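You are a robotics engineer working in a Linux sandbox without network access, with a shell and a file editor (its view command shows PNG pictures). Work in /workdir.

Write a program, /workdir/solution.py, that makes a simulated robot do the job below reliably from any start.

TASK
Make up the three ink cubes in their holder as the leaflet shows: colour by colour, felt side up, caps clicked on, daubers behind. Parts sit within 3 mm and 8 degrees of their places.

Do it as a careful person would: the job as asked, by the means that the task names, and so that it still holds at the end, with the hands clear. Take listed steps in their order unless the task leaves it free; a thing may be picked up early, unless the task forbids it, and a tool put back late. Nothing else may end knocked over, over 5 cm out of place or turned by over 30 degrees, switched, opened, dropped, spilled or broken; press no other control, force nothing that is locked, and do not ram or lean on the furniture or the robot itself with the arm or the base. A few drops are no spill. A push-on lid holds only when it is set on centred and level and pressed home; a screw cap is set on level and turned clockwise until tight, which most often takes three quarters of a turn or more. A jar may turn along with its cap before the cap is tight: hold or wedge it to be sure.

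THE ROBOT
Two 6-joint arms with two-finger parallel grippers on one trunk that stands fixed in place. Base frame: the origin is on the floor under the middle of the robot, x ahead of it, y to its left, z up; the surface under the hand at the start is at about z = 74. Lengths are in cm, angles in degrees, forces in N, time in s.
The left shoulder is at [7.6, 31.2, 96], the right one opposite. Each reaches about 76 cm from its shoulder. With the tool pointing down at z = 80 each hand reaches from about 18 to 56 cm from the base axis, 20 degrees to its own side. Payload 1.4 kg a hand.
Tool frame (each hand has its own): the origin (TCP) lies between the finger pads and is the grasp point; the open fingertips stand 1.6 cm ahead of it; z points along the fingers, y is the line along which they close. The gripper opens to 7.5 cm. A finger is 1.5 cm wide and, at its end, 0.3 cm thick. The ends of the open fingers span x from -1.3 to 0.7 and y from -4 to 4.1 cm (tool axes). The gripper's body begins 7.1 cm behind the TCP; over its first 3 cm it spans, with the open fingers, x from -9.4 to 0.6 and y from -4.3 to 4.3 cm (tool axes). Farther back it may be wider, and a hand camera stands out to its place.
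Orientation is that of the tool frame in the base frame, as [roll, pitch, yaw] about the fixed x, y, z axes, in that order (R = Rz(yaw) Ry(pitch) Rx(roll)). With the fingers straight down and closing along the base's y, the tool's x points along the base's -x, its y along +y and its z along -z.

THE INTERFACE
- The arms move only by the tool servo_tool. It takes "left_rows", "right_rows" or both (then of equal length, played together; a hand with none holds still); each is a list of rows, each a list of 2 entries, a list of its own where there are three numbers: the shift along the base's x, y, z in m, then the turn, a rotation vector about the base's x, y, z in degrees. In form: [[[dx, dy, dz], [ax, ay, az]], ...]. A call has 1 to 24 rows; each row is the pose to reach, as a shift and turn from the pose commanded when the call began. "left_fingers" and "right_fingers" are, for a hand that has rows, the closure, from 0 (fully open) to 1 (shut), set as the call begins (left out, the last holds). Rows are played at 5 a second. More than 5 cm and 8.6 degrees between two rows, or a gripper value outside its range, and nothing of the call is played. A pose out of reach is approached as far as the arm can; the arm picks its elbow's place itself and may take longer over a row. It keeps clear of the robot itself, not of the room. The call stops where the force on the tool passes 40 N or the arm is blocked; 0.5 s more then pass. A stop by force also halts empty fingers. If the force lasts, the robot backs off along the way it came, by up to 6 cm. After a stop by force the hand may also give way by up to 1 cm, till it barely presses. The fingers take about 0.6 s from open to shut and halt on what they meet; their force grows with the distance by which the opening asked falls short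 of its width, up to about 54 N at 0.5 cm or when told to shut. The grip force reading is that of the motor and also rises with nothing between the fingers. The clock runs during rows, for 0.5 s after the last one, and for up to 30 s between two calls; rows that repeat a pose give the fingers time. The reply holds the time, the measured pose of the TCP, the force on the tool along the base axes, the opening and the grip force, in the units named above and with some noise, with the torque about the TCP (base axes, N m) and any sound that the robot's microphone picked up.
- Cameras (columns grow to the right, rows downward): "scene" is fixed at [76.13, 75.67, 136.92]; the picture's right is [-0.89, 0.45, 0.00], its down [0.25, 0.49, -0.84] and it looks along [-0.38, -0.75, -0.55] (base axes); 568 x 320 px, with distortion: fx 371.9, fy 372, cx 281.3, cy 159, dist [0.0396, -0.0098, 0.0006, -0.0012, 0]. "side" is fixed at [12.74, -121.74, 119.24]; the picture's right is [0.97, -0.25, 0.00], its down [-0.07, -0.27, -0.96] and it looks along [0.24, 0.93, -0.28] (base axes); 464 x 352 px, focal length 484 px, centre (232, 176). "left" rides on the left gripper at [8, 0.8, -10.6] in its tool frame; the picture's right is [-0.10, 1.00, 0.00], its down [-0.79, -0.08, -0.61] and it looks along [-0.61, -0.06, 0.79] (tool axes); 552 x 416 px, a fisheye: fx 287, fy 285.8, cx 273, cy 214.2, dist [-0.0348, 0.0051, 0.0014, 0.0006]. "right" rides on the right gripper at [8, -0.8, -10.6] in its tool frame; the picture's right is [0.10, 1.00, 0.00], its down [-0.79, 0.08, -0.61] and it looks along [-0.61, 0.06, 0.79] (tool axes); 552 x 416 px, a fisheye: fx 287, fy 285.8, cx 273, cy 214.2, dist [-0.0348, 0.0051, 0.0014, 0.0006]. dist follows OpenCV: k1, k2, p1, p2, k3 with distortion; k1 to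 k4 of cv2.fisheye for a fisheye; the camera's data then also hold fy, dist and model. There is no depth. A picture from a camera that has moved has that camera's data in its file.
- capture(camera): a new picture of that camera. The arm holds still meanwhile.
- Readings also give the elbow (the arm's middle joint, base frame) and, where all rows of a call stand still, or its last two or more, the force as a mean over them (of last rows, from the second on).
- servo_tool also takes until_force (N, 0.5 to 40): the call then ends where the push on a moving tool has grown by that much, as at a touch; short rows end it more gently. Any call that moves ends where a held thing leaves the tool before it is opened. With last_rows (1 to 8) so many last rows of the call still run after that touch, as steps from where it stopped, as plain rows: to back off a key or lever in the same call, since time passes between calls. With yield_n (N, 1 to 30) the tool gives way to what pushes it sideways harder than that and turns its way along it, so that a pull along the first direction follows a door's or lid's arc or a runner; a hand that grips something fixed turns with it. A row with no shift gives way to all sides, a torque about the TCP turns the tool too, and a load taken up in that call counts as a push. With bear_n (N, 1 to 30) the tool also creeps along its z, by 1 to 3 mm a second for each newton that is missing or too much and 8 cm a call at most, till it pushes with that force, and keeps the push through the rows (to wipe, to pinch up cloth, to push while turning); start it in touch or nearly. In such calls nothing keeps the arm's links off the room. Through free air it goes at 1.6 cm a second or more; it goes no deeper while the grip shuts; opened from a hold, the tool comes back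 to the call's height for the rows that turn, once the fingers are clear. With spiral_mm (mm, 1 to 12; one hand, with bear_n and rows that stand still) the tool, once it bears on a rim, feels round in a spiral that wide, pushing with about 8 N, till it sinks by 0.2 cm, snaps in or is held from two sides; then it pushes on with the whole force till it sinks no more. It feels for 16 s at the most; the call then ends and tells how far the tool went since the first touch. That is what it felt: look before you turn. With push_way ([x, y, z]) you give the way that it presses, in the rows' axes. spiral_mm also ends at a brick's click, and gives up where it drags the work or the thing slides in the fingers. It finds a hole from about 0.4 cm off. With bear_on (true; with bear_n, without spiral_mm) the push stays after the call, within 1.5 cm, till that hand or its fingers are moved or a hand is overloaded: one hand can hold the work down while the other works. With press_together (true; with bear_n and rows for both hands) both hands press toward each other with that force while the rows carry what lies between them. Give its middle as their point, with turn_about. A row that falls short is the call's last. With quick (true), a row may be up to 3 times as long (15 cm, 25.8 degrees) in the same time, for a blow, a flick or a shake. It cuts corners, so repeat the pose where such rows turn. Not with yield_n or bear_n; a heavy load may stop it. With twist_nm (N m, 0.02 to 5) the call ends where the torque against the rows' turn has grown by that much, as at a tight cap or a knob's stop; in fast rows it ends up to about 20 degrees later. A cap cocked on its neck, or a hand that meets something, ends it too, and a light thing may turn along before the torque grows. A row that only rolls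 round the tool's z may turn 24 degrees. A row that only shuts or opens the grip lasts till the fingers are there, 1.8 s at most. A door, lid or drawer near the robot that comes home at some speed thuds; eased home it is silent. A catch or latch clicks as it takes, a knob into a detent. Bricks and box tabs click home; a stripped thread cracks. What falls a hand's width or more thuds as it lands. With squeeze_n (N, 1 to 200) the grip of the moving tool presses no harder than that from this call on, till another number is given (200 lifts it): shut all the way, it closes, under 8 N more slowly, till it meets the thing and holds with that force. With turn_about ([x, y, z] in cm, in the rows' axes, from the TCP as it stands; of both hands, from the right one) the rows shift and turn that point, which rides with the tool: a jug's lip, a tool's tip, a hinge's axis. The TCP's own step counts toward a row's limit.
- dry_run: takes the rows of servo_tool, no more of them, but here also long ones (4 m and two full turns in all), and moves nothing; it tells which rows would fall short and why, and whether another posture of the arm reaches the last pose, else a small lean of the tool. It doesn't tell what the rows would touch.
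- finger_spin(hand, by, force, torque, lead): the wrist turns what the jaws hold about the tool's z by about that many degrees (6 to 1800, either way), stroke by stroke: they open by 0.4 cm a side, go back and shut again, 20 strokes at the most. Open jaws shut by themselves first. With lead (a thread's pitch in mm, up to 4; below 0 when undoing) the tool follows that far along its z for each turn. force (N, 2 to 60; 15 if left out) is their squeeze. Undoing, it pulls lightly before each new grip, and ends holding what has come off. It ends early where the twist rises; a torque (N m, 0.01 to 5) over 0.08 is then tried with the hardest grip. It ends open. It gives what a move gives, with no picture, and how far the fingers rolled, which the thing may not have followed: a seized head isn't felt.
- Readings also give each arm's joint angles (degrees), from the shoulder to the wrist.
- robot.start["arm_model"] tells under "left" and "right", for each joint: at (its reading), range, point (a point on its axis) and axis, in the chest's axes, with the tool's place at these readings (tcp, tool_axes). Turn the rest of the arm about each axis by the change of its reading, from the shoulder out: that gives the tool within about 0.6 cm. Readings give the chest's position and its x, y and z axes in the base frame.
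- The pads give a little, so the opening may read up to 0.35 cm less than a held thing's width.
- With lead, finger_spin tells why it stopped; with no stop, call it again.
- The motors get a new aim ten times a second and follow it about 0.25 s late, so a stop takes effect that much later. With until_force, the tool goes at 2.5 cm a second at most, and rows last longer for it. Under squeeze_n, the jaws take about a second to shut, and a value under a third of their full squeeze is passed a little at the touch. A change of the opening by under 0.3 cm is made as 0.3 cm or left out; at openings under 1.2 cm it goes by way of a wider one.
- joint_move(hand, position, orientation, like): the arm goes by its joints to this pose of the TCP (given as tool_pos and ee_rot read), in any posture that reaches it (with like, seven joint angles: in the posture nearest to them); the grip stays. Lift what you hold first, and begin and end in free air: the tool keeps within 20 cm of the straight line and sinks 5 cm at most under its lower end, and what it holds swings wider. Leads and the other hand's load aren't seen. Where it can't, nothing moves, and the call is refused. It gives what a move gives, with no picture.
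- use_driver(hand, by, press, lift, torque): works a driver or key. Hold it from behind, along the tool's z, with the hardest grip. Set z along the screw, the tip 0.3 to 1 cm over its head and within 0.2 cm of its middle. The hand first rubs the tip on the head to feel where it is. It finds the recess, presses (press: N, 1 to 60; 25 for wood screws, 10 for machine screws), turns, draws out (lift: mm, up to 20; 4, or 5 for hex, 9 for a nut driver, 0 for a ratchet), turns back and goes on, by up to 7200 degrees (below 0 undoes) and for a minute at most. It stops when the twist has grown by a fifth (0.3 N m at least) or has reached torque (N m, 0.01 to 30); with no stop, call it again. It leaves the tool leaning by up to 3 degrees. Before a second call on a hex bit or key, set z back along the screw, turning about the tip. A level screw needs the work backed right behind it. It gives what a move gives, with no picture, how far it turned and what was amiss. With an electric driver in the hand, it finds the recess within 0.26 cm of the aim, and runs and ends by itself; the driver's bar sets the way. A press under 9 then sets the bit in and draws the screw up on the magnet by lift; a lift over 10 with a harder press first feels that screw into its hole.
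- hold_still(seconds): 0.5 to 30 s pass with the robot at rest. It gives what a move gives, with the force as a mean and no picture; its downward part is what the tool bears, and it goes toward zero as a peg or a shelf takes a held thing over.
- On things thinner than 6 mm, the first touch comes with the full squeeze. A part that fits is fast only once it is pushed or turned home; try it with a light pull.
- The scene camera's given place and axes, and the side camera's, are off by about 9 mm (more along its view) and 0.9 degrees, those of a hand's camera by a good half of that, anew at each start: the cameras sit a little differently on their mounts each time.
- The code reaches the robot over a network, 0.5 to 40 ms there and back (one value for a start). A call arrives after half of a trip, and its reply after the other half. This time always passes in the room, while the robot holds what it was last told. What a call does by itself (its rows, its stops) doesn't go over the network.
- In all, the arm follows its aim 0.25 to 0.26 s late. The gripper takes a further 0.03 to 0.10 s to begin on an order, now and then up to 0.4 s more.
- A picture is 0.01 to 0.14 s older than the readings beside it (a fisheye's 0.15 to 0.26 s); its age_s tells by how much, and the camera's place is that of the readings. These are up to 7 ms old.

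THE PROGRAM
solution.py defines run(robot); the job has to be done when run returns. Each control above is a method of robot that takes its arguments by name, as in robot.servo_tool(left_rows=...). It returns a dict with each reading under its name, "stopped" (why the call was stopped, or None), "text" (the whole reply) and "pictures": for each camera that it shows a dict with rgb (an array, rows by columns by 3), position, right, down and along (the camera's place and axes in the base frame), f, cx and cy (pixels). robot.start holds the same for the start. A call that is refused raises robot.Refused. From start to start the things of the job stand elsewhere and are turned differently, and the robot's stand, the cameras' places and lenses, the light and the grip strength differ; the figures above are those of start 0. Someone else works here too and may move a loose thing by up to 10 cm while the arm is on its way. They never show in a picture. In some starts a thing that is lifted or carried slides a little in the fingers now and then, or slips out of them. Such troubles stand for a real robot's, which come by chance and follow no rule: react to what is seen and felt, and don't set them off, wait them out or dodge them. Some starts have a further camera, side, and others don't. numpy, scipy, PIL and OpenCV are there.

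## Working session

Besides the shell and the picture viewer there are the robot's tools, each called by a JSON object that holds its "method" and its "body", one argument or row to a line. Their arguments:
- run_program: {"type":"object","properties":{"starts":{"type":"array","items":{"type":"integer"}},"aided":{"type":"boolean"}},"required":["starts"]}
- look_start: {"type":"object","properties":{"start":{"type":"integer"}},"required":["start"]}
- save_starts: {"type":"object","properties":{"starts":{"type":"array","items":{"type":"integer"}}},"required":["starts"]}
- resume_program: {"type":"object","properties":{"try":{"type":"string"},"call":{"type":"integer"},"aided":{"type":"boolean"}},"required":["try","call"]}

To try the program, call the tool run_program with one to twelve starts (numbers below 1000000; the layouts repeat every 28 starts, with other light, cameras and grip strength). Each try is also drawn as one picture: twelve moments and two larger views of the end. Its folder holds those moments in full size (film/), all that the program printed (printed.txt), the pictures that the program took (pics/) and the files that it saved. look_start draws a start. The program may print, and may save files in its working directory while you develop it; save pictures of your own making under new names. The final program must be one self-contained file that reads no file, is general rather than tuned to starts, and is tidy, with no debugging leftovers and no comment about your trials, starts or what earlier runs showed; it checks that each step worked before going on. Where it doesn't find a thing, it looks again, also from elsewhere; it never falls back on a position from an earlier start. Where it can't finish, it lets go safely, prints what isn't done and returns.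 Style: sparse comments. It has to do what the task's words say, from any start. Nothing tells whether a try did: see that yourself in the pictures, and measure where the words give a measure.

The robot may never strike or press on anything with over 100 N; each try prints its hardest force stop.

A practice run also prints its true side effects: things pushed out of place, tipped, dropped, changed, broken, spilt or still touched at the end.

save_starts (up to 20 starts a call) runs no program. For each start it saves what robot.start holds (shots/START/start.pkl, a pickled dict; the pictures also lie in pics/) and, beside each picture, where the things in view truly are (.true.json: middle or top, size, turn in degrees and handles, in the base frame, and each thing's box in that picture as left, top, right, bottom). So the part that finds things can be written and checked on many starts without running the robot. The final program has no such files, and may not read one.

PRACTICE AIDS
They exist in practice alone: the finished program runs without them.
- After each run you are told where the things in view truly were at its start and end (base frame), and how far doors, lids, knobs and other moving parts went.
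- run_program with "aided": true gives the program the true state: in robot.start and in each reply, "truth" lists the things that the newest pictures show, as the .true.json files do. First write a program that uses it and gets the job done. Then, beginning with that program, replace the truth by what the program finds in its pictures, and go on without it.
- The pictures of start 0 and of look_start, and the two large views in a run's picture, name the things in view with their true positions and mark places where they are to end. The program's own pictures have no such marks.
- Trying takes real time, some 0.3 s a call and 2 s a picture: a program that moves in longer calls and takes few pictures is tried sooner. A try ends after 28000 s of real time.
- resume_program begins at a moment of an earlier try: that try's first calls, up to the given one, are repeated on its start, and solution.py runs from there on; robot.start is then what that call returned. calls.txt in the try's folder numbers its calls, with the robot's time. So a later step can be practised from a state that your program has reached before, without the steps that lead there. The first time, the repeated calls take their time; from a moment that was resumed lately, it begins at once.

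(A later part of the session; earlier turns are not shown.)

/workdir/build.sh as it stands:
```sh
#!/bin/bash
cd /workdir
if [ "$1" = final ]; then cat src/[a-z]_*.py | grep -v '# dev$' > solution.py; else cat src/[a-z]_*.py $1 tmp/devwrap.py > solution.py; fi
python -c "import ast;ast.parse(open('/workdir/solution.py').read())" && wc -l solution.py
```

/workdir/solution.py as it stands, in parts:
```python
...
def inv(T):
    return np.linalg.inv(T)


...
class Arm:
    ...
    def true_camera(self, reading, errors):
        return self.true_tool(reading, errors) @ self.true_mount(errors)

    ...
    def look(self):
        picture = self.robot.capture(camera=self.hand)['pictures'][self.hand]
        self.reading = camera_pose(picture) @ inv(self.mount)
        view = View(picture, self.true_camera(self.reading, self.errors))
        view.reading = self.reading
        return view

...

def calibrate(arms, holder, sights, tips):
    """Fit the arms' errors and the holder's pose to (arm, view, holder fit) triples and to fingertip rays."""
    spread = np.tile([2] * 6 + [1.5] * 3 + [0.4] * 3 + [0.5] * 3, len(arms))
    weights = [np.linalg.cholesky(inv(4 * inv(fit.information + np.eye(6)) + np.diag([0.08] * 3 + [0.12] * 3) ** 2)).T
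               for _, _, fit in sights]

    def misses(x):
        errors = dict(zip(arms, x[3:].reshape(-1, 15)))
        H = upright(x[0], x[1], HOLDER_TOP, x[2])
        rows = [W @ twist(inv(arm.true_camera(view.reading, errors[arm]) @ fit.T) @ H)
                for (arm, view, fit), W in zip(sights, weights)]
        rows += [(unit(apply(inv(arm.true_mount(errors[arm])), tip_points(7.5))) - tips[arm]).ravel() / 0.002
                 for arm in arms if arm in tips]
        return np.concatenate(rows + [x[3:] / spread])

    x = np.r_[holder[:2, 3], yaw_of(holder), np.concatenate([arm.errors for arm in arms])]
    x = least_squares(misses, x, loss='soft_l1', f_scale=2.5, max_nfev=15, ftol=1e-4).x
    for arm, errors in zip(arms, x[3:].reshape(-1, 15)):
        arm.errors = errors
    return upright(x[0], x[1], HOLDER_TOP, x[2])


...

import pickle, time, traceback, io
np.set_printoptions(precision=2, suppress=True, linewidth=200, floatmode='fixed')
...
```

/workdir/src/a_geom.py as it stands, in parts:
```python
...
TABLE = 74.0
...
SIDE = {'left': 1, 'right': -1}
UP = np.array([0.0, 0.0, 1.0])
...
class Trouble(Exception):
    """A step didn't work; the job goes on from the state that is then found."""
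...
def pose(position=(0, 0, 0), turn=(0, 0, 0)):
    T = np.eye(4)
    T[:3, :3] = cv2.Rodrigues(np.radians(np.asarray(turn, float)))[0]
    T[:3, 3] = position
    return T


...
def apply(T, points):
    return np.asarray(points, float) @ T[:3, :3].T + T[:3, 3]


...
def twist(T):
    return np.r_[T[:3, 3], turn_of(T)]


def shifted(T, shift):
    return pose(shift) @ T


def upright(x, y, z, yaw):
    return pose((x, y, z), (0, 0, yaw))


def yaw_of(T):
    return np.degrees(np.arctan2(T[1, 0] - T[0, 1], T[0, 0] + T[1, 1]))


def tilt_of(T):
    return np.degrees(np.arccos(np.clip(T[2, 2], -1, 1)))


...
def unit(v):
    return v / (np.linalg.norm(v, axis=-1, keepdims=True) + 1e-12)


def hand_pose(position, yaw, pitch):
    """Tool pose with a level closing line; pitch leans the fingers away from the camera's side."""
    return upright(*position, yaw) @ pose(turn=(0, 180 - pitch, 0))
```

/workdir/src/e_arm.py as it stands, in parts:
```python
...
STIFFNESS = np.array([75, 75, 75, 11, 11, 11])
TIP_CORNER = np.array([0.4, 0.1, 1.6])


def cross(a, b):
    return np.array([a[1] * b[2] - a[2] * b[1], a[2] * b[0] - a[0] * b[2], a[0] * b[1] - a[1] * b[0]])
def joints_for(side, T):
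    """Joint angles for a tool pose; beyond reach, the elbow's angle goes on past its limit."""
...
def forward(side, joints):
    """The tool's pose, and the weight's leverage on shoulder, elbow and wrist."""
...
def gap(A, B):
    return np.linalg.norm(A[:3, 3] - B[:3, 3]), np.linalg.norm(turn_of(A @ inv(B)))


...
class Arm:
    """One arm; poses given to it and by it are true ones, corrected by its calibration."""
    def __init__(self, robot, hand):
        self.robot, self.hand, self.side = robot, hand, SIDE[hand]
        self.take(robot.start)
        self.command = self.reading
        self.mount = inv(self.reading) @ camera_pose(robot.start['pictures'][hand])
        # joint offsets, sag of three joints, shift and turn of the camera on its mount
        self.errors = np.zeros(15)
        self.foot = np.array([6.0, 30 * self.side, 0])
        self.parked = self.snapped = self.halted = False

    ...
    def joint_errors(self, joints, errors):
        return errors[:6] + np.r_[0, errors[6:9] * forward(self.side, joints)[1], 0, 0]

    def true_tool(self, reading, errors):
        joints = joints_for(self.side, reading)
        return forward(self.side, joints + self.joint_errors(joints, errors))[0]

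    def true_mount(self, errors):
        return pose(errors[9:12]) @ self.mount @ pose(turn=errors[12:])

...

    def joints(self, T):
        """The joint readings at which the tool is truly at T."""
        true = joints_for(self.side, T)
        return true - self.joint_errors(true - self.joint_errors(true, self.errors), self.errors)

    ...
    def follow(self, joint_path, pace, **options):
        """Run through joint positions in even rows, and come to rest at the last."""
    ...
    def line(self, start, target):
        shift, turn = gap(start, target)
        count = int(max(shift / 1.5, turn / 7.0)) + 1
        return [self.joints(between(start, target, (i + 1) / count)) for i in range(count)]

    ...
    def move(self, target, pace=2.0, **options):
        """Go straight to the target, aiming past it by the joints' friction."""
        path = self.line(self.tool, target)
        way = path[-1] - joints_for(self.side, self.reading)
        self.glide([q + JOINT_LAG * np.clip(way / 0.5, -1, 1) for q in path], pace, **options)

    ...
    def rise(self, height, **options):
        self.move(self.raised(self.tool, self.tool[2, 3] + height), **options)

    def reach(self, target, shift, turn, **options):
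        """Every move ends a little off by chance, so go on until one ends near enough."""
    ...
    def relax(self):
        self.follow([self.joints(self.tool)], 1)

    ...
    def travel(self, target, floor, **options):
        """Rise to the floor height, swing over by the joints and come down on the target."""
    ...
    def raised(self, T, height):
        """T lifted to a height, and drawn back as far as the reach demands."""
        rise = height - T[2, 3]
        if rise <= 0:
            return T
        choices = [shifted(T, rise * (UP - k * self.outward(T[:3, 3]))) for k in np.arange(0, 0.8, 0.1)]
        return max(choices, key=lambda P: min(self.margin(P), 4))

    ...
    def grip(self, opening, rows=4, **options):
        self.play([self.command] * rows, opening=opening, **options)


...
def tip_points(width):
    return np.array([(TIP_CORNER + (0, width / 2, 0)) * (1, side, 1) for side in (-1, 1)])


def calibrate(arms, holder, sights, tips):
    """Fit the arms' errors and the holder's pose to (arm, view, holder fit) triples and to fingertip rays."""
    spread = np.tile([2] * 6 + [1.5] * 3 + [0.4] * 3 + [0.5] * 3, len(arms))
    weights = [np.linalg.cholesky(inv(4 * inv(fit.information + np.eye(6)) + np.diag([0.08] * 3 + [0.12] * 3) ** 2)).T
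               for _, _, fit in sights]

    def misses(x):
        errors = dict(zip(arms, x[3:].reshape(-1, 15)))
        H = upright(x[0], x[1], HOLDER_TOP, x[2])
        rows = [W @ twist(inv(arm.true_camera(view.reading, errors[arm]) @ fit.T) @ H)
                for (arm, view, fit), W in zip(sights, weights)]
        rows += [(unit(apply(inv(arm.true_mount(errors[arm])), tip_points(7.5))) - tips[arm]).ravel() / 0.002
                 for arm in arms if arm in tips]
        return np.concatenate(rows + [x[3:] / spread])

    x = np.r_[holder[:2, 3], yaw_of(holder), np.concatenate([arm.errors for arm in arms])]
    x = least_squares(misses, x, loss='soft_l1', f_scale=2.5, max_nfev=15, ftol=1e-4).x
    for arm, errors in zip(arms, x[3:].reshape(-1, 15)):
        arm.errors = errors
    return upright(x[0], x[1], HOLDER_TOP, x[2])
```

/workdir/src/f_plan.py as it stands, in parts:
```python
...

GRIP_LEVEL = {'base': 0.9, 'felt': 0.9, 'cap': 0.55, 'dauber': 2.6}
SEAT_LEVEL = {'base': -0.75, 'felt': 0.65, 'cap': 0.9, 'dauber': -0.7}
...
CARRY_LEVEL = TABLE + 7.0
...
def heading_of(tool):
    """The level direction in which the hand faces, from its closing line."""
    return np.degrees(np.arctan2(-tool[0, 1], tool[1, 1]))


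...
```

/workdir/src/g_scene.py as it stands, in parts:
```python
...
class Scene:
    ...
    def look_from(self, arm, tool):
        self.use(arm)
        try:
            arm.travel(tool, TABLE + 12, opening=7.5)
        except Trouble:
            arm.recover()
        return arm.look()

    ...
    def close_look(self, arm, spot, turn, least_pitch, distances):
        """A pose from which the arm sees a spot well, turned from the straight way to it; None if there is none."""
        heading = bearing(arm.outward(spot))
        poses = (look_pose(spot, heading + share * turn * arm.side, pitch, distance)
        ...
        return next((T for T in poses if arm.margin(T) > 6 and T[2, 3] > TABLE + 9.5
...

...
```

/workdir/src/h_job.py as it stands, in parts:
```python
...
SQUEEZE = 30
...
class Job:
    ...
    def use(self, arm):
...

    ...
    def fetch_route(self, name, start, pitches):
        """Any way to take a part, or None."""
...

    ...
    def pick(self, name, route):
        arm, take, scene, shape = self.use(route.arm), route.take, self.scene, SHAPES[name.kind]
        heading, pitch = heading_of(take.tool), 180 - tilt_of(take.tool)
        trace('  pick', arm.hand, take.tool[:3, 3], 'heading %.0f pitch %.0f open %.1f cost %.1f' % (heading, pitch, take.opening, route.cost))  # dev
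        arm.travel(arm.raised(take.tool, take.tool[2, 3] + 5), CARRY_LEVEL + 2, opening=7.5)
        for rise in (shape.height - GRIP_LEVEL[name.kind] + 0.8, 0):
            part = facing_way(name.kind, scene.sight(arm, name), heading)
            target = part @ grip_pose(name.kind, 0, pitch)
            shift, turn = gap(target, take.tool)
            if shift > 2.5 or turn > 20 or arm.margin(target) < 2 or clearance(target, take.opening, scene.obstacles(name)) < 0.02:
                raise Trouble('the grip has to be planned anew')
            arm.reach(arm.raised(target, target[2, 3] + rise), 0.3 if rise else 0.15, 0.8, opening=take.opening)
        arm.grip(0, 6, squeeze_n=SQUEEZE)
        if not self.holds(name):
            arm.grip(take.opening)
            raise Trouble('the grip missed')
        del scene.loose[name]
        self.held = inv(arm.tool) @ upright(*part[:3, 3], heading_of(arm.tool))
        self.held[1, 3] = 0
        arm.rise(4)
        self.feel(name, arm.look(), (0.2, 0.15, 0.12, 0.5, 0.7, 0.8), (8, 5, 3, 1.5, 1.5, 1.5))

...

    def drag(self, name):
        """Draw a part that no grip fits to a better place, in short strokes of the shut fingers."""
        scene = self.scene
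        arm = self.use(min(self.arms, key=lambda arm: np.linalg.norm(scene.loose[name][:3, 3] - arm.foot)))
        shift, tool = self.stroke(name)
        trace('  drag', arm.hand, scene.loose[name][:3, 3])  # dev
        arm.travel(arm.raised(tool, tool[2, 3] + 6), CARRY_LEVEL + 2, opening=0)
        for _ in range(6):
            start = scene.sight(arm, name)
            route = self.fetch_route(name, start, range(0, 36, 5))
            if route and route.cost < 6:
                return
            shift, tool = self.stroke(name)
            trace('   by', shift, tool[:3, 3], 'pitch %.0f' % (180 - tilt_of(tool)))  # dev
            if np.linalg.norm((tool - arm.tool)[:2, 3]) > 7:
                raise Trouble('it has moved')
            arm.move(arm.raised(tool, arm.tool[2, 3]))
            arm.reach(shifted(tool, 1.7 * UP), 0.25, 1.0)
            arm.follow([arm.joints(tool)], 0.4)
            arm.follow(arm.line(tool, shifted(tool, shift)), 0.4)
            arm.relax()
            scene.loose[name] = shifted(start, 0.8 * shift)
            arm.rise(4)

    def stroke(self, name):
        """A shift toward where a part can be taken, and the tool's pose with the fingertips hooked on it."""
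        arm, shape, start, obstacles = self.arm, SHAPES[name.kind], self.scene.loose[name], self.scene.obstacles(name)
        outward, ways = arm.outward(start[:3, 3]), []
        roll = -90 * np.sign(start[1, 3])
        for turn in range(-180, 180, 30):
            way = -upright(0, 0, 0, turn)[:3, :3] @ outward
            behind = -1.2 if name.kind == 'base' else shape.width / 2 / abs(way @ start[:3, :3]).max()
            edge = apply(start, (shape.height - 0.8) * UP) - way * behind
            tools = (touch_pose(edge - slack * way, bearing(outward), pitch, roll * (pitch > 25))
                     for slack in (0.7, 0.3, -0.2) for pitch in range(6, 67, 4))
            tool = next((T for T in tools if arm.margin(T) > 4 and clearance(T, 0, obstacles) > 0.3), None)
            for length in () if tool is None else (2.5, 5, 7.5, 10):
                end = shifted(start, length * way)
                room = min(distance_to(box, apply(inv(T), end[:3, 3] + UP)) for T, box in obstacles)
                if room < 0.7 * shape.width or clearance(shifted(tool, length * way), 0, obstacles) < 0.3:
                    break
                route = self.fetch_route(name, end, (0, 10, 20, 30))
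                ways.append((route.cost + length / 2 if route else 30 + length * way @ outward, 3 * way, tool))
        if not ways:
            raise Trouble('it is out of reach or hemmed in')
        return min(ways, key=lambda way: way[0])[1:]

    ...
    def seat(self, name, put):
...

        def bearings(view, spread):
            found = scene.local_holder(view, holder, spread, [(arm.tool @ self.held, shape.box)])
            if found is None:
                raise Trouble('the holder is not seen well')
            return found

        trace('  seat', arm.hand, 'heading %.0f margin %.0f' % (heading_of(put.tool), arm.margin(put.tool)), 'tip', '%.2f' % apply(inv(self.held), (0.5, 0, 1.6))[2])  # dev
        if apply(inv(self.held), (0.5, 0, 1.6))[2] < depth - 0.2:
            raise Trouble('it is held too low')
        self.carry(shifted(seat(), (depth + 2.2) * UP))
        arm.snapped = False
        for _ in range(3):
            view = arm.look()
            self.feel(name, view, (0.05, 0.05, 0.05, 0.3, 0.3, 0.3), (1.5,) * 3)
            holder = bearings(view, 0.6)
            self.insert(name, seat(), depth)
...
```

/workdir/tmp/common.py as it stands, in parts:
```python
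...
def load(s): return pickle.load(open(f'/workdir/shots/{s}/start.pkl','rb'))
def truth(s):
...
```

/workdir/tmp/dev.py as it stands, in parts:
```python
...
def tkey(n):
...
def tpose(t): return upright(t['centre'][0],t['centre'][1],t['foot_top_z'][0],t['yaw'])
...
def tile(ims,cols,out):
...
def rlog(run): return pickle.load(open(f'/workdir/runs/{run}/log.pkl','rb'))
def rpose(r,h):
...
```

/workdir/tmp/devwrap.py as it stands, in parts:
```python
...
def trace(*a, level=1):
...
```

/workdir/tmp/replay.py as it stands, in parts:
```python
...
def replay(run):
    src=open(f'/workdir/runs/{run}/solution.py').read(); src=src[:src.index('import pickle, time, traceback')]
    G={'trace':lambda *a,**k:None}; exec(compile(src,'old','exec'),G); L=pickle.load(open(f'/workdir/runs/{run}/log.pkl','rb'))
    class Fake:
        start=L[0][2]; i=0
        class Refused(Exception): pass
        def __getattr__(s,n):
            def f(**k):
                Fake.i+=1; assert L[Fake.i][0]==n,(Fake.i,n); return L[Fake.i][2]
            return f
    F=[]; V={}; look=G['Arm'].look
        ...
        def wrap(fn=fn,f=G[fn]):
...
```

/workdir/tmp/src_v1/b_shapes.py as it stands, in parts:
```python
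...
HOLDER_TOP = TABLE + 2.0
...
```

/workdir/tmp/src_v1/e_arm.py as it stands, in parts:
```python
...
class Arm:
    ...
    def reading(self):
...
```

```bash
cd /workdir/tmp && for s in 1 3 5 6 7 8; do grep survey ../runs/019_start$s/trace.txt; grep -E ' seat ' ../runs/019_start$s/trace.txt | awk '{printf "%s:%s ", substr($3,1,1), $NF}'; echo; done; grep -E 'drag|by ' ../runs/019_start[137]/trace.txt | cut -c1-150
```

```text
   67 survey [53.21 -3.32 76.00  0.00  0.00  1.82] 12 sights 9 18 tips 2
r:0.47 r:0.70 r:0.75 r:0.77 r:0.98 r:0.70 r:0.94 r:0.37 r:0.30 l:0.38 r:2.52 r:2.50 l:2.43 
   51 survey [51.27 21.48 76.00  0.00  0.00  1.58] 12 sights 10 15 tips 2
l:0.76 l:0.75 l:0.84 l:0.67 l:0.62 l:0.88 l:0.36 l:0.20 l:0.16 l:0.52 l:0.22 l:0.39 l:2.39 l:2.30 l:2.33 
   62 survey [ 45.14 -15.80  76.00   0.00   0.00  -0.87] 12 sights 7 17 tips 2
r:0.63 r:0.52 r:0.25 r:0.53 r:0.55 r:0.51 r:0.55 r:1.09 r:0.78 r:0.60 r:0.71 r:0.40 r:0.86 r:0.29 r:0.52 r:0.28 r:2.52 r:2.29 r:2.24 
   55 survey [ 52.29 -18.46  76.00   0.00   0.00  -4.07] 12 sights 6 16 tips 2
r:0.78 r:0.68 r:0.61 r:0.84 r:0.71 r:0.83 r:0.32 r:0.61 r:0.68 r:2.52 r:2.51 r:2.45 
   63 survey [ 50.99 -10.66  76.00   0.00   0.00  -0.71] 12 sights 7 17 tips 2
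r:1.00 r:0.79 r:0.71 r:0.67 r:0.77 r:0.83 r:0.40 r:0.33 r:0.42 r:2.40 r:2.30 r:2.42 
   59 survey [48.57  1.87 76.00  0.00  0.00  2.74] 12 sights 9 18 tips 2
l:0.84 l:0.83 r:0.78 r:0.81 l:0.71 
../runs/019_start1/trace.txt:  195   drag left [78.23 32.58 74.00]
../runs/019_start1/trace.txt:  200    by [-3.00 -0.12  0.00] [78.02 32.78 75.51] pitch 58
../runs/019_start1/trace.txt:  207    by [-3.00 -0.11  0.00] [76.58 32.68 75.78] pitch 50
../runs/019_start1/trace.txt:  215    by [-3.00 -0.10  0.00] [74.43 32.34 75.88] pitch 42
../runs/019_start1/trace.txt:  222    by [-3.00 -0.09  0.00] [72.15 32.01 75.85] pitch 38
../runs/019_start3/trace.txt:  151   drag left [66.44  0.32 74.00]
../runs/019_start3/trace.txt:  155    by [-0.19  2.99  0.00] [65.80 -2.08 75.81] pitch 42
../runs/019_start3/trace.txt:  164    by [-1.75  2.44  0.00] [67.91  0.64 76.01] pitch 42
../runs/019_start3/trace.txt:  173    by [-1.80  2.40  0.00] [66.97  2.69 75.99] pitch 38
../runs/019_start3/trace.txt:  180    by [-1.83  2.38  0.00] [65.52  4.16 76.05] pitch 34
../runs/019_start7/trace.txt:   97   drag left [76.13 16.93 74.00]
../runs/019_start7/trace.txt:  102    by [-2.30  1.92  0.00] [74.51 18.32 75.91] pitch 46
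../runs/019_start7/trace.txt:  112    by [-2.34  1.88  0.00] [72.65 19.90 76.08] pitch 42
../runs/019_start7/trace.txt:  119    by [-2.36  1.86  0.00] [71.45 20.76 76.12] pitch 38
../runs/019_start7/trace.txt:  126    by [-2.38  1.83  0.00] [70.15 21.63 76.18] pitch 34
../runs/019_start7/trace.txt:  133    by [-2.98  0.38  0.00] [68.91 22.01 76.24] pitch 30
../runs/019_start7/trace.txt:  140    by [-2.39  1.81  0.00] [67.28 22.52 76.31] pitch 26
```

```bash
cd /workdir/tmp && cat > r3.py <<'E'
from dev import *
for run in sys.argv[1:]:
    L=rlog(run); s=int(run.split('start')[1]); th={tkey(n):tpose(t) for n,t in truth(s).items()}
    print(run)
    for i,(n,k,r) in enumerate(L):
        if n=='servo_tool' and 'squeeze_n' in k:
            h='left' if 'left_rows' in k else 'right'; T=rpose(r,h); pitch=180-tilt_of(T)
            name,P=min(th.items(),key=lambda kv:np.linalg.norm((kv[1][:3,3]-T[:3,3])[:2]))
            tip=apply(T,(0,0,0.9)); d=tip-P[:3,3]
            if np.linalg.norm(d[:2])<4: print('  ',h[0],*name,P[:2,3],'d',d[:2],'tipz %.2f'%(apply(T,(0.5,0,1.6))[2]-74-GRIP_LEVEL[name.kind]),'dyaw %.1f'%wrap(heading_of(T)-yaw_of(P),90),'pitch %.0f'%pitch)
E
python r3.py 019_start5 019_start6 019_start1
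```

```text
019_start5
   r teal base [ 32.5 -12.5] d [-0.34  1.06] tipz -0.28 dyaw -1.0 pitch 4
   r purple base [53.6  6.5] d [-0.57  1.49] tipz 0.91 dyaw -1.5 pitch 34
   r orange base [ 40.2 -13.5] d [-0.07  1.08] tipz 0.22 dyaw -0.7 pitch 14
   r teal felt [ 38.8 -27.2] d [-0.02  0.01] tipz -0.28 dyaw -0.1 pitch 4
   r purple felt [ 61.4 -18.4] d [0.18 0.55] tipz 0.79 dyaw -0.6 pitch 29
   r orange felt [ 61.2 -25.5] d [0.26 0.12] tipz 0.44 dyaw -1.0 pitch 24
   l teal cap [55.1 13.8] d [ 0.23 -1.13] tipz 0.66 dyaw -2.4 pitch 20
   r purple cap [ 40.9 -37. ] d [ 0.36 -0.56] tipz 0.04 dyaw -0.6 pitch 4
   r orange cap [37.   1.1] d [-0.76  1.55] tipz 0.11 dyaw -0.7 pitch 9
   r teal dauber [ 53.7 -37.7] d [ 0.31 -0.51] tipz 0.36 dyaw -15.6 pitch 14
   r purple dauber [ 49.9 -47.6] d [ 0.24 -1.1 ] tipz 0.14 dyaw 30.2 pitch 14
   l orange dauber [60.6  1.2] d [-0.07 -1.78] tipz 1.88 dyaw -25.1 pitch 40
019_start6
   r teal base [47.6  4.3] d [-0.06  0.47] tipz 0.84 dyaw -2.4 pitch 22
   r orange base [ 57.2 -40. ] d [-0.02 -0.44] tipz 0.03 dyaw -2.0 pitch 21
   r teal felt [ 62.1 -24.8] d [ 0.09 -0.34] tipz 0.20 dyaw -2.0 pitch 26
   r purple felt [ 64.3 -14.9] d [ 0.1  -0.22] tipz 0.55 dyaw -2.2 pitch 37
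   r orange felt [ 69.7 -41.1] d [ 0.2 -0.7] tipz 0.59 dyaw -1.3 pitch 47
   l teal cap [58.  18.2] d [0.64 0.21] tipz -0.62 dyaw -0.9 pitch 22
   r purple cap [ 51.8 -30.2] d [ 0.22 -0.59] tipz 0.32 dyaw -3.2 pitch 3
   r orange cap [38.9  1. ] d [0.1  0.46] tipz 0.56 dyaw -2.4 pitch 15
   r teal dauber [ 62.1 -34.6] d [ 0.23 -0.42] tipz 0.25 dyaw -35.8 pitch 26
   r purple dauber [ 47.6 -42.4] d [ 0.01 -0.28] tipz 0.12 dyaw -4.8 pitch 21
   l orange dauber [55.2 12.1] d [0.53 0.35] tipz -0.69 dyaw -21.8 pitch 21
019_start1
   r teal base [41.3  2.7] d [ 0.47 -0.79] tipz -0.26 dyaw 2.7 pitch 11
   r purple base [41.1 -5.8] d [ 0.45 -0.61] tipz -0.55 dyaw 2.2 pitch 21
   r orange base [ 41.8 -20.1] d [ 0.19 -0.6 ] tipz -0.87 dyaw 1.9 pitch 26
   r teal felt [ 61.9 -15.7] d [ 1.05 -0.1 ] tipz -0.49 dyaw 1.8 pitch 27
   r orange felt [ 35.5 -29.7] d [-0.05 -0.59] tipz -0.56 dyaw 2.1 pitch 27
   l teal cap [54.6 24.7] d [0.23 0.1 ] tipz -0.15 dyaw 2.0 pitch 1
   r purple base [41.1 -5.8] d [-2.09  0.7 ] tipz -0.92 dyaw 34.8 pitch 22
   l orange cap [47.  24.3] d [0.25 0.01] tipz -0.16 dyaw 2.1 pitch 20
   r teal dauber [ 58.7 -26.6] d [ 0.36 -0.38] tipz -0.83 dyaw -16.6 pitch 26
   r purple dauber [ 53.1 -32.8] d [ 0.35 -0.17] tipz -1.03 dyaw -13.8 pitch 31
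   l orange dauber [44.5 11.5] d [ 0.08 -0.43] tipz 0.00 dyaw -17.8 pitch 30
```

```bash
cd /workdir/tmp && cat > c1.py <<'E'
# collect calibration data + evaluation data from runs
import sys,pickle,io,contextlib,numpy as np
from common import truth
def collect(run):
    src=open(f'/workdir/runs/{run}/solution.py').read(); src=src[:src.index('import pickle, time, traceback')]
    G={'trace':lambda *a,**k:None,'_TRACE':[]}; exec(compile(src,'old','exec'),G); L=pickle.load(open(f'/workdir/runs/{run}/log.pkl','rb'))
    class Fake:
        start=L[0][2]; i=0
        class Refused(Exception): pass
        def __getattr__(s,n):
            def f(**k):
                Fake.i+=1; assert L[Fake.i][0]==n,(Fake.i,n); return L[Fake.i][2]
            return f
    D={'parts':[],'holders':[],'start':{k:v for k,v in L[0][2].items() if k!='truth'}}
    cal=G['calibrate']; look=G['Arm'].look; inv=np.linalg.inv
    def look2(self):
        v=look(self); v.hand=self.hand; v.index=Fake.i; return v
    G['Arm'].look=look2
    def cal2(arms,holder,sights,tips):
        D['sights']=[(a.hand,v.reading,f.T,f.information) for a,v,f in sights]; D['tips']={a.hand:t for a,t in tips.items()}
        return cal(arms,holder,sights,tips)
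    G['calibrate']=cal2
    sight=G['Scene'].sight
    def sight2(self,arm,name):
        T=sight(self,arm,name); D['parts'].append((arm.hand,tuple(name),arm.reading.copy(),inv(arm.true_camera(arm.reading,arm.errors))@T,Fake.i)); return T
    G['Scene'].sight=sight2
    lh=G['Scene'].local_holder
    def lh2(self,view,*a,**k):
        T=lh(self,view,*a,**k)
        if T is not None: D['holders'].append((view.hand,view.reading,inv(view.camera)@T,Fake.i))
        return T
    G['Scene'].local_holder=lh2
    with contextlib.redirect_stdout(io.StringIO()):
        try: G['run'](Fake())
        except Exception as e: print(repr(e),file=sys.stderr)
    pickle.dump(D,open(f'/workdir/runs/{run}/cal.pkl','wb')); print(run,len(D['sights']),len(D['parts']),len(D['holders']))
for r in sys.argv[1:]: collect(r)
E
python c1.py 019_start1 019_start3 019_start5 & python c1.py 019_start6 019_start7 019_start8; wait
```

```text
019_start6 16 34 57
019_start7 17 40 48
019_start8 18 12 21
019_start1 18 37 58
019_start3 15 43 62
019_start5 17 42 56
```

```bash
cd /workdir/tmp && cat > c2.py <<'E'
from dev import *
import dev
HT={1:(51.8,-5),3:(51.8,20),5:(46.8,-15),6:(51.8,-15),7:(51.75,-10),8:(46.8,0)}
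class R: pass
def tool_of(arm,reading,e):
    T=arm.true_tool(reading,e[:15]); return pose(e[15:18])@T
def cam_of(arm,reading,e): return tool_of(arm,reading,e)@arm.true_mount(e[:15])
def cal(arms,D,sj=2,ssag=1.5,sbase=1e-3,stcp=100,sdir=(0.08,0.12),extra=()):
    sights=[(arms[h],r,T,I) for h,r,T,I in D['sights']]; A=list(arms.values())
    spread=np.tile([sj]*6+[ssag]*3+[0.4]*3+[0.5]*3+[sbase]*3,2)
    W=[np.linalg.cholesky(inv(4*inv(I+np.eye(6))+np.diag([sdir[0]]*3+[sdir[1]]*3)**2)).T for _,_,_,I in sights]
    probes={a:[hand_pose((x,y*a.side,82),0,p) for x,y,p in ((35,10,0),(55,10,20),(35,45,0),(58,40,20))] for a in A}
    def misses(x):
        E=dict(zip(A,x[3:].reshape(2,-1))); H=upright(x[0],x[1],HOLDER_TOP,x[2])
        rows=[w@twist(inv(cam_of(a,r,E[a])@T)@H) for (a,r,T,_),w in zip(sights,W)]
        rows+=[(unit(apply(inv(a.true_mount(E[a][:15])),tip_points(7.5)))-D['tips'][a.hand]).ravel()/0.002 for a in A if a.hand in D['tips']]
        rows+=[(tool_of(a,P,E[a])-P)[:3,3]/stcp for a in A for P in probes[a]]
        return np.concatenate(rows+[x[3:]/spread])
    a,r,T,_=sights[0]; H=cam_of(a,r,np.zeros(18))@T
    s=least_squares(misses,np.r_[H[:2,3],yaw_of(H),np.zeros(36)],loss='soft_l1',f_scale=2.5,max_nfev=25,ftol=1e-5); x=s.x
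    return x[:3],dict(zip(A,x[3:].reshape(2,-1))),s.cost
def ev(run,**k):
    D=pickle.load(open(f'/workdir/runs/{run}/cal.pkl','rb')); s=int(run.split('start')[1]); r=R(); r.start=D['start']
    arms={h:Arm(r,h) for h in SIDE}; H,E,cost=cal(arms,D,**k); th={tuple(tkey(n)):tpose(t) for n,t in truth(s).items()}
    P=[]; Z=[]
    for h,n,rd,T,i in D['parts']:
        T=cam_of(arms[h],rd,E[arms[h]])@T; d=T[:3,3]-th[n][:3,3]; Z.append(d[2])
        if np.linalg.norm(d)<5: P.append(d[:2])
    HH=np.array([twist(inv(upright(H[0],H[1],76,H[2]))@cam_of(arms[h],rd,E[arms[h]])@T) for h,rd,T,i in D['holders']])
    P=np.array(P); rms=lambda a:np.sqrt(np.mean(np.square(a),0))
    return np.r_[cost,H[:2]-HT[s],H[2],np.median(abs(P),0),rms(Z),rms(HH)],E
if __name__=='__main__':
    for k in eval(sys.argv[1]):
        rows=[ev(f'019_start{s}',**k)[0] for s in HT]
        print(k)
        if len(sys.argv)>2: print(np.array(rows))
        print('  ',np.sqrt(np.mean(np.square(rows),0)))
E
python c2.py "[{},dict(stcp=0.8)]" v > c2a.txt & python c2.py "[dict(stcp=0.8,sbase=2),dict(stcp=0.8,sbase=2,sj=3)]" v; wait; cat c2a.txt
```

```text
{'stcp': 0.8, 'sbase': 2}
[[51.36  0.42 -0.27 -0.17  0.53  0.23  0.18  0.15  0.2   0.13  0.19  0.15  0.16]
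 [52.35  0.02  0.49  0.5   0.22  0.47  0.25  0.07  0.09  0.06  0.24  0.19  0.12]
 [72.92  0.08 -0.45 -0.61  0.14  0.31  0.25  0.11  0.1   0.13  0.12  0.13  0.1 ]
 [59.64  0.29 -0.55 -1.1   0.27  0.55  0.25  0.08  0.12  0.06  0.2   0.18  0.09]
 [60.56  0.18 -0.39 -0.35  0.17  0.43  0.24  0.08  0.11  0.08  0.16  0.13  0.12]
 [64.61  0.27 -0.03  0.12  0.21  0.13  0.16  0.13  0.11  0.12  0.1   0.1   0.1 ]]
   [60.68  0.25  0.4   0.58  0.29  0.38  0.22  0.11  0.13  0.1   0.17  0.15  0.12]
{'stcp': 0.8, 'sbase': 2, 'sj': 3}
[[50.14  0.43 -0.27 -0.18  0.52  0.22  0.17  0.15  0.2   0.13  0.19  0.16  0.16]
 [50.64  0.03  0.51  0.52  0.23  0.49  0.24  0.08  0.08  0.06  0.24  0.2   0.12]
 [70.32  0.07 -0.46 -0.61  0.14  0.32  0.24  0.11  0.1   0.13  0.12  0.13  0.1 ]
 [56.47  0.3  -0.56 -1.08  0.29  0.55  0.25  0.09  0.12  0.06  0.2   0.19  0.09]
 [57.48  0.17 -0.4  -0.36  0.18  0.44  0.24  0.09  0.11  0.08  0.15  0.13  0.12]
 [60.75  0.28 -0.03  0.16  0.22  0.13  0.15  0.12  0.11  0.12  0.1   0.1   0.1 ]]
   [58.03  0.25  0.41  0.58  0.29  0.39  0.22  0.11  0.13  0.1   0.17  0.16  0.12]
{}
[[51.63  1.41  1.68  1.82  1.86  1.68  0.14  0.15  0.19  0.12  0.19  0.17  0.17]
 [53.89 -0.53  1.48  1.58  0.99  1.32  0.29  0.06  0.08  0.08  0.24  0.2   0.13]
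 [67.17 -1.66 -0.8  -0.87  1.66  0.74  0.27  0.1   0.09  0.14  0.12  0.13  0.09]
 [58.89  0.49 -3.46 -4.07  1.46  3.4   0.31  0.08  0.11  0.06  0.2   0.17  0.09]
 [58.61 -0.76 -0.66 -0.71  1.04  0.67  0.28  0.07  0.11  0.07  0.16  0.12  0.12]
 [78.37  1.77  1.87  2.74  1.81  1.81  0.12  0.13  0.14  0.12  0.12  0.15  0.17]]
   [62.09  1.22  1.9   2.28  1.51  1.84  0.25  0.1   0.13  0.1   0.18  0.16  0.13]
{'stcp': 0.8}
[[ 73.94   1.33   1.3    1.46   1.61   1.35   0.16   0.17   0.17   0.11   0.19   0.18   0.17]
 [ 61.31  -0.5    1.03   1.06   0.81   0.97   0.28   0.05   0.1    0.08   0.25   0.16   0.13]
 [ 90.29  -1.49  -0.8   -0.96   1.5    0.72   0.27   0.08   0.11   0.14   0.12   0.13   0.09]
 [100.04   0.4   -2.5   -2.9    1.02   2.59   0.29   0.08   0.13   0.06   0.2    0.15   0.1 ]
 [ 68.3   -0.67  -0.64  -0.73   0.94   0.67   0.28   0.06   0.12   0.07   0.16   0.12   0.12]
 [110.76   1.68   1.5    2.39   1.69   1.48   0.11   0.13   0.12   0.13   0.12   0.14   0.17]]
   [85.94  1.13  1.43  1.77  1.31  1.45  0.24  0.1   0.13  0.1   0.18  0.15  0.13]
```

```bash
cd /workdir/tmp && sed -i 's/    def misses(x):/    if extra: probes={a:[r for b,r,_,_ in sights if b is a] for a in A}\n    def misses(x):/' c2.py && python c2.py "[dict(stcp=0.5,sbase=2,sj=2.5),dict(stcp=1.2,sbase=2,sj=2.5),dict(stcp=0.8,sbase=2,sj=2.5,ssag=0.7)]" > c2a.txt & cd /workdir/tmp; sleep 1; python c2.py "[dict(stcp=0.8,sbase=2,sj=2.5,extra=1),dict(stcp=1.5,sbase=2,sj=2.5,extra=1),dict(stcp=1.5,sbase=4,sj=2.5,extra=1)]"; wait; cat c2a.txt; python - <<'E'
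from c2 import *
for s in HT:
    r,E=ev(f'019_start{s}',stcp=0.8,sbase=3,sj=2.5)
    for a,e in E.items(): print(s,a.hand[0],e[:6],e[6:9],e[9:12],e[12:15],e[15:])
E
```

```text
{'stcp': 0.8, 'sbase': 2, 'sj': 2.5, 'extra': 1}
   [68.67  0.34  0.36  0.58  0.37  0.4   0.22  0.11  0.13  0.1   0.17  0.15  0.12]
{'stcp': 1.5, 'sbase': 2, 'sj': 2.5, 'extra': 1}
   [58.51  0.37  0.37  0.62  0.39  0.4   0.22  0.11  0.13  0.1   0.17  0.15  0.12]
{'stcp': 1.5, 'sbase': 4, 'sj': 2.5, 'extra': 1}
   [57.99  0.34  0.38  0.63  0.36  0.41  0.22  0.11  0.13  0.1   0.17  0.16  0.12]
{'stcp': 0.5, 'sbase': 2, 'sj': 2.5}
   [65.12  0.24  0.37  0.49  0.27  0.34  0.22  0.11  0.13  0.1   0.17  0.15  0.12]
{'stcp': 1.2, 'sbase': 2, 'sj': 2.5}
   [56.49  0.27  0.44  0.64  0.31  0.43  0.22  0.11  0.13  0.1   0.17  0.15  0.12]
{'stcp': 0.8, 'sbase': 2, 'sj': 2.5, 'ssag': 0.7}
   [61.1   0.25  0.41  0.56  0.28  0.4   0.22  0.1   0.13  0.09  0.18  0.14  0.12]
1 l [-0.36 -0.06  0.66 -0.14 -0.32 -2.61] [ 0.8  -0.42 -1.12] [-0.34  0.12  0.91] [0.08 0.14 0.07] [ 0.26 -0.18  0.55]
1 r [-0.09 -1.23 -0.64 -1.98  0.25  2.34] [ 1.2  -1.49 -0.07] [-1.06 -0.12  0.14] [ 0.31 -0.4  -0.11] [-1.73 -0.42 -0.78]
3 l [ 0.15 -2.86  0.91  1.51  2.74  1.61] [ 1.61 -0.04  0.69] [ 0.44 -0.14 -0.08] [0.05 0.4  0.34] [ 0.8  -0.12 -0.76]
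3 r [ 0.21  1.18 -0.56 -1.26  0.99  1.3 ] [0.97 0.07 0.47] [-0.64  0.14  0.1 ] [-0.16 -0.26 -0.27] [-0.33 -0.42  1.19]
5 l [-1.22  1.37 -0.21  2.37 -2.23  0.59] [ 1.41  0.18 -0.29] [ 0.07 -0.01 -0.75] [ 0.05  0.15 -0.2 ] [1.41 0.22 1.12]
5 r [-1.21 -2.06  0.66  4.43 -1.18 -1.05] [1.04 0.14 0.67] [ 0.43 -0.44 -0.48] [-0.03 -0.03 -0.02] [ 1.86  0.16 -0.77]
6 l [-0.79  0.58 -1.19 -4.6  -3.07 -0.18] [ 1.63 -0.87 -0.19] [-0.3   0.25 -0.67] [ 0.26 -0.29  0.23] [-2.31  0.8   0.96]
6 r [ 0.1  -2.86  0.74  1.28  2.58 -1.95] [ 1.61 -0.26  0.88] [-0.42 -0.01  0.21] [-0.07  0.21  0.05] [ 0.56  0.48 -0.85]
7 l [-0.64  0.83 -0.45  2.   -2.26 -5.32] [ 0.8  -0.12 -0.36] [ 0.03 -0.22 -0.6 ] [-0.06  0.39 -0.11] [0.78 0.16 0.53]
7 r [-0.33 -1.75  0.13  3.48  0.15 -0.59] [ 1.16 -0.32  0.75] [ 0.12 -0.35  0.18] [-0.45 -0.13  0.71] [ 1.17 -0.07 -0.74]
8 l [-0.57 -0.55  0.74 -0.53 -1.85  5.85] [ 0.77 -0.63  0.74] [ 0.84 -0.45  0.52] [0.63 0.36 0.11] [0.06 0.65 0.04]
8 r [ 0.31 -1.78 -0.96 -4.16 -0.18 -3.06] [ 1.4  -1.04  1.33] [-0.18  0.12 -0.46] [ 0.47 -0.01  0.46] [-2.57 -0.42 -0.93]
```

```bash
cd /workdir/tmp && python - <<'E'
s=open('c2.py').read()
s=s.replace("if extra: probes={a:[r for b,r,_,_ in sights if b is a] for a in A}","if extra: probes={a:[hand_pose((extra[0],extra[1]*a.side,extra[2]),0,extra[3])] for a in A}")
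s=s.replace("[sj]*6+[ssag]*3+[0.4]*3","list(sj*np.ones(6))+[ssag]*3+[0.5]*3")
open('c2.py','w').write(s)
E
python c2.py "[dict(stcp=0.3,sbase=3,sj=2.5,extra=(45,20,78,0)),dict(stcp=0.3,sbase=3,sj=2.5,extra=(45,20,78,15)),dict(stcp=0.3,sbase=3,sj=2.5,extra=(30,40,96,0))]" > c2a.txt & python c2.py "[dict(stcp=0.3,sbase=3,sj=(1,2,1.5,3,2.5,3),extra=(45,20,78,0)),dict(stcp=0.15,sbase=3,sj=(1,2,1.5,3,2.5,3),extra=(48,15,76,10)),dict(stcp=0.5,sbase=3,sj=(1,2,1.5,3,2.5,3))]"; wait; cat c2a.txt
```

```text
{'stcp': 0.3, 'sbase': 3, 'sj': (1, 2, 1.5, 3, 2.5, 3), 'extra': (45, 20, 78, 0)}
   [55.39  0.19  0.38  0.84  0.32  0.39  0.22  0.11  0.13  0.1   0.17  0.15  0.12]
{'stcp': 0.15, 'sbase': 3, 'sj': (1, 2, 1.5, 3, 2.5, 3), 'extra': (48, 15, 76, 10)}
   [64.75  0.2   0.36  0.85  0.31  0.4   0.23  0.11  0.13  0.1   0.18  0.15  0.12]
{'stcp': 0.5, 'sbase': 3, 'sj': (1, 2, 1.5, 3, 2.5, 3)}
   [63.61  0.24  0.36  0.52  0.26  0.34  0.22  0.11  0.13  0.1   0.17  0.15  0.12]
{'stcp': 0.3, 'sbase': 3, 'sj': 2.5, 'extra': (45, 20, 78, 0)}
   [55.39  0.18  0.4   0.89  0.32  0.4   0.22  0.11  0.13  0.1   0.17  0.16  0.12]
{'stcp': 0.3, 'sbase': 3, 'sj': 2.5, 'extra': (45, 20, 78, 15)}
   [56.17  0.16  0.38  0.75  0.25  0.41  0.23  0.11  0.13  0.1   0.17  0.16  0.12]
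{'stcp': 0.3, 'sbase': 3, 'sj': 2.5, 'extra': (30, 40, 96, 0)}
   [55.88  0.33  0.57  0.25  0.39  0.55  0.23  0.12  0.13  0.1   0.17  0.16  0.12]
```

```bash
cd /workdir && python - <<'E'
def sub(f,a,b):
    s=open(f).read(); assert s.count(a)==1,(f,a,s.count(a)); open(f,'w').write(s.replace(a,b))
f='src/e_arm.py'
sub(f,'''        # joint offsets, sag of three joints, shift and turn of the camera on its mount
        self.errors = np.zeros(15)
''','''        self.errors = np.zeros(len(ERROR_SPREAD))
''')
sub(f,'''TIP_CORNER = np.array([0.4, 0.1, 1.6])
''','''TIP_CORNER = np.array([0.4, 0.1, 1.6])
# joint offsets, sag of three joints, shift and turn of the camera on its mount, shift of the arm's foot
ERROR_SPREAD = np.r_[1, 2, 1.5, 3, 2.5, 3, [1.5] * 3, [0.5] * 6, [3] * 3]
''')
sub(f,"return forward(self.side, joints + self.joint_errors(joints, errors))[0]","return shifted(forward(self.side, joints + self.joint_errors(joints, errors))[0], errors[15:])")
sub(f,"pose(turn=errors[12:])","pose(turn=errors[12:15])")
sub(f,'''        true = joints_for(self.side, T)
        return true - self.joint_errors(true - self''','''        true = self.true_joints(T)
        return true - self.joint_errors(true - self''')
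sub(f,'''    def joints(self, T):''','''    def true_joints(self, T):
        return joints_for(self.side, shifted(T, -self.errors[15:]))

    def joints(self, T):''')
sub(f,'''        true = joints_for(self.side, T)
        return min(joint_margin''','''        true = self.true_joints(T)
        return min(joint_margin''')
sub(f,'''    spread = np.tile([2] * 6 + [1.5] * 3 + [0.4] * 3 + [0.5] * 3, len(arms))
''','''    # whatever its turn, the TCP is known to lie near its reading
    usual = [(arm, hand_pose((x, y * arm.side, TABLE + 8), 0, (x - 35))) for arm in arms for x in (35, 55) for y in (10, 42)]
''')
sub(f,"errors = dict(zip(arms, x[3:].reshape(-1, 15)))","errors = dict(zip(arms, x[3:].reshape(len(arms), -1)))")
sub(f,'''        return np.concatenate(rows + [x[3:] / spread])
''','''        rows += [(arm.true_tool(T, errors[arm]) - T)[:3, 3] / 0.5 for arm, T in usual]
        return np.concatenate(rows + [errors[arm] / ERROR_SPREAD for arm in arms])
''')
sub(f,"for arm, errors in zip(arms, x[3:].reshape(-1, 15)):","for arm, errors in zip(arms, x[3:].reshape(len(arms), -1)):")
sub(f,"TABLE + 8), 0, (x - 35)))","TABLE + 8), 0, x - 35))")
sub('src/f_plan.py',"GRIP_LEVEL = {'base': 0.9, 'felt': 0.9, 'cap': 0.55, 'dauber': 2.6}","GRIP_LEVEL = {'base': 1.0, 'felt': 0.95, 'cap': 0.65, 'dauber': 2.6}")
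f='src/h_job.py'
sub(f,"[2] < depth - 0.2:","[2] < depth - 0.3:")
sub(f,'''        arm.grip(0, 6, squeeze_n=SQUEEZE)
''','''        before = twist(inv(part) @ arm.tool @ inv(target) @ part)  # dev
        arm.grip(0, 6, squeeze_n=SQUEEZE)
        trace('   gripped', before, twist(inv(part) @ arm.tool @ inv(target) @ part), level=2)  # dev
''')
s=open(f).read()
a=s.index("    def drag("); b=s.index("    def stroke(")
s=s[:a]+'''    def drag(self, name):
        """Draw a part that no grip fits to a better place, in short strokes of the shut fingers."""
        scene = self.scene
        spot = scene.loose[name][:3, 3]
        arm = self.use(min(self.arms, key=lambda arm: np.linalg.norm(spot - arm.foot)))
        trace('  drag', arm.hand, spot)  # dev
        above = scene.close_look(arm, spot, 0, 0, (21, 26, 32, 40, 50))
        if above is None:
            raise Trouble('it is out of reach')
        scene.look_from(arm, above)
        for _ in range(8):
            start = scene.sight(arm, name)
            route = self.fetch_route(name, start, range(0, 36, 5))
            if route and route.cost < 6:
                return
            shift, tool = self.stroke(name)
            trace('   by', shift, tool[:3, 3], 'pitch %.0f' % (180 - tilt_of(tool)))  # dev
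            if np.linalg.norm((tool - arm.tool)[:2, 3]) > 6 or gap(tool, arm.tool)[1] > 30 or arm.width > 1:
                arm.travel(arm.raised(tool, tool[2, 3] + 5), CARRY_LEVEL + 2, opening=0)
                continue
            arm.move(arm.raised(tool, arm.tool[2, 3]))
            arm.reach(shifted(tool, 1.7 * UP), 0.25, 1.0)
            arm.follow([arm.joints(tool)], 0.4)
            arm.follow(arm.line(tool, shifted(tool, shift)), 0.4)
            arm.relax()
            scene.loose[name] = shifted(start, 0.7 * shift)
            arm.rise(4)

'''+s[b:]
open(f,'w').write(s)
E
./build.sh
```

```text
1492 solution.py
```

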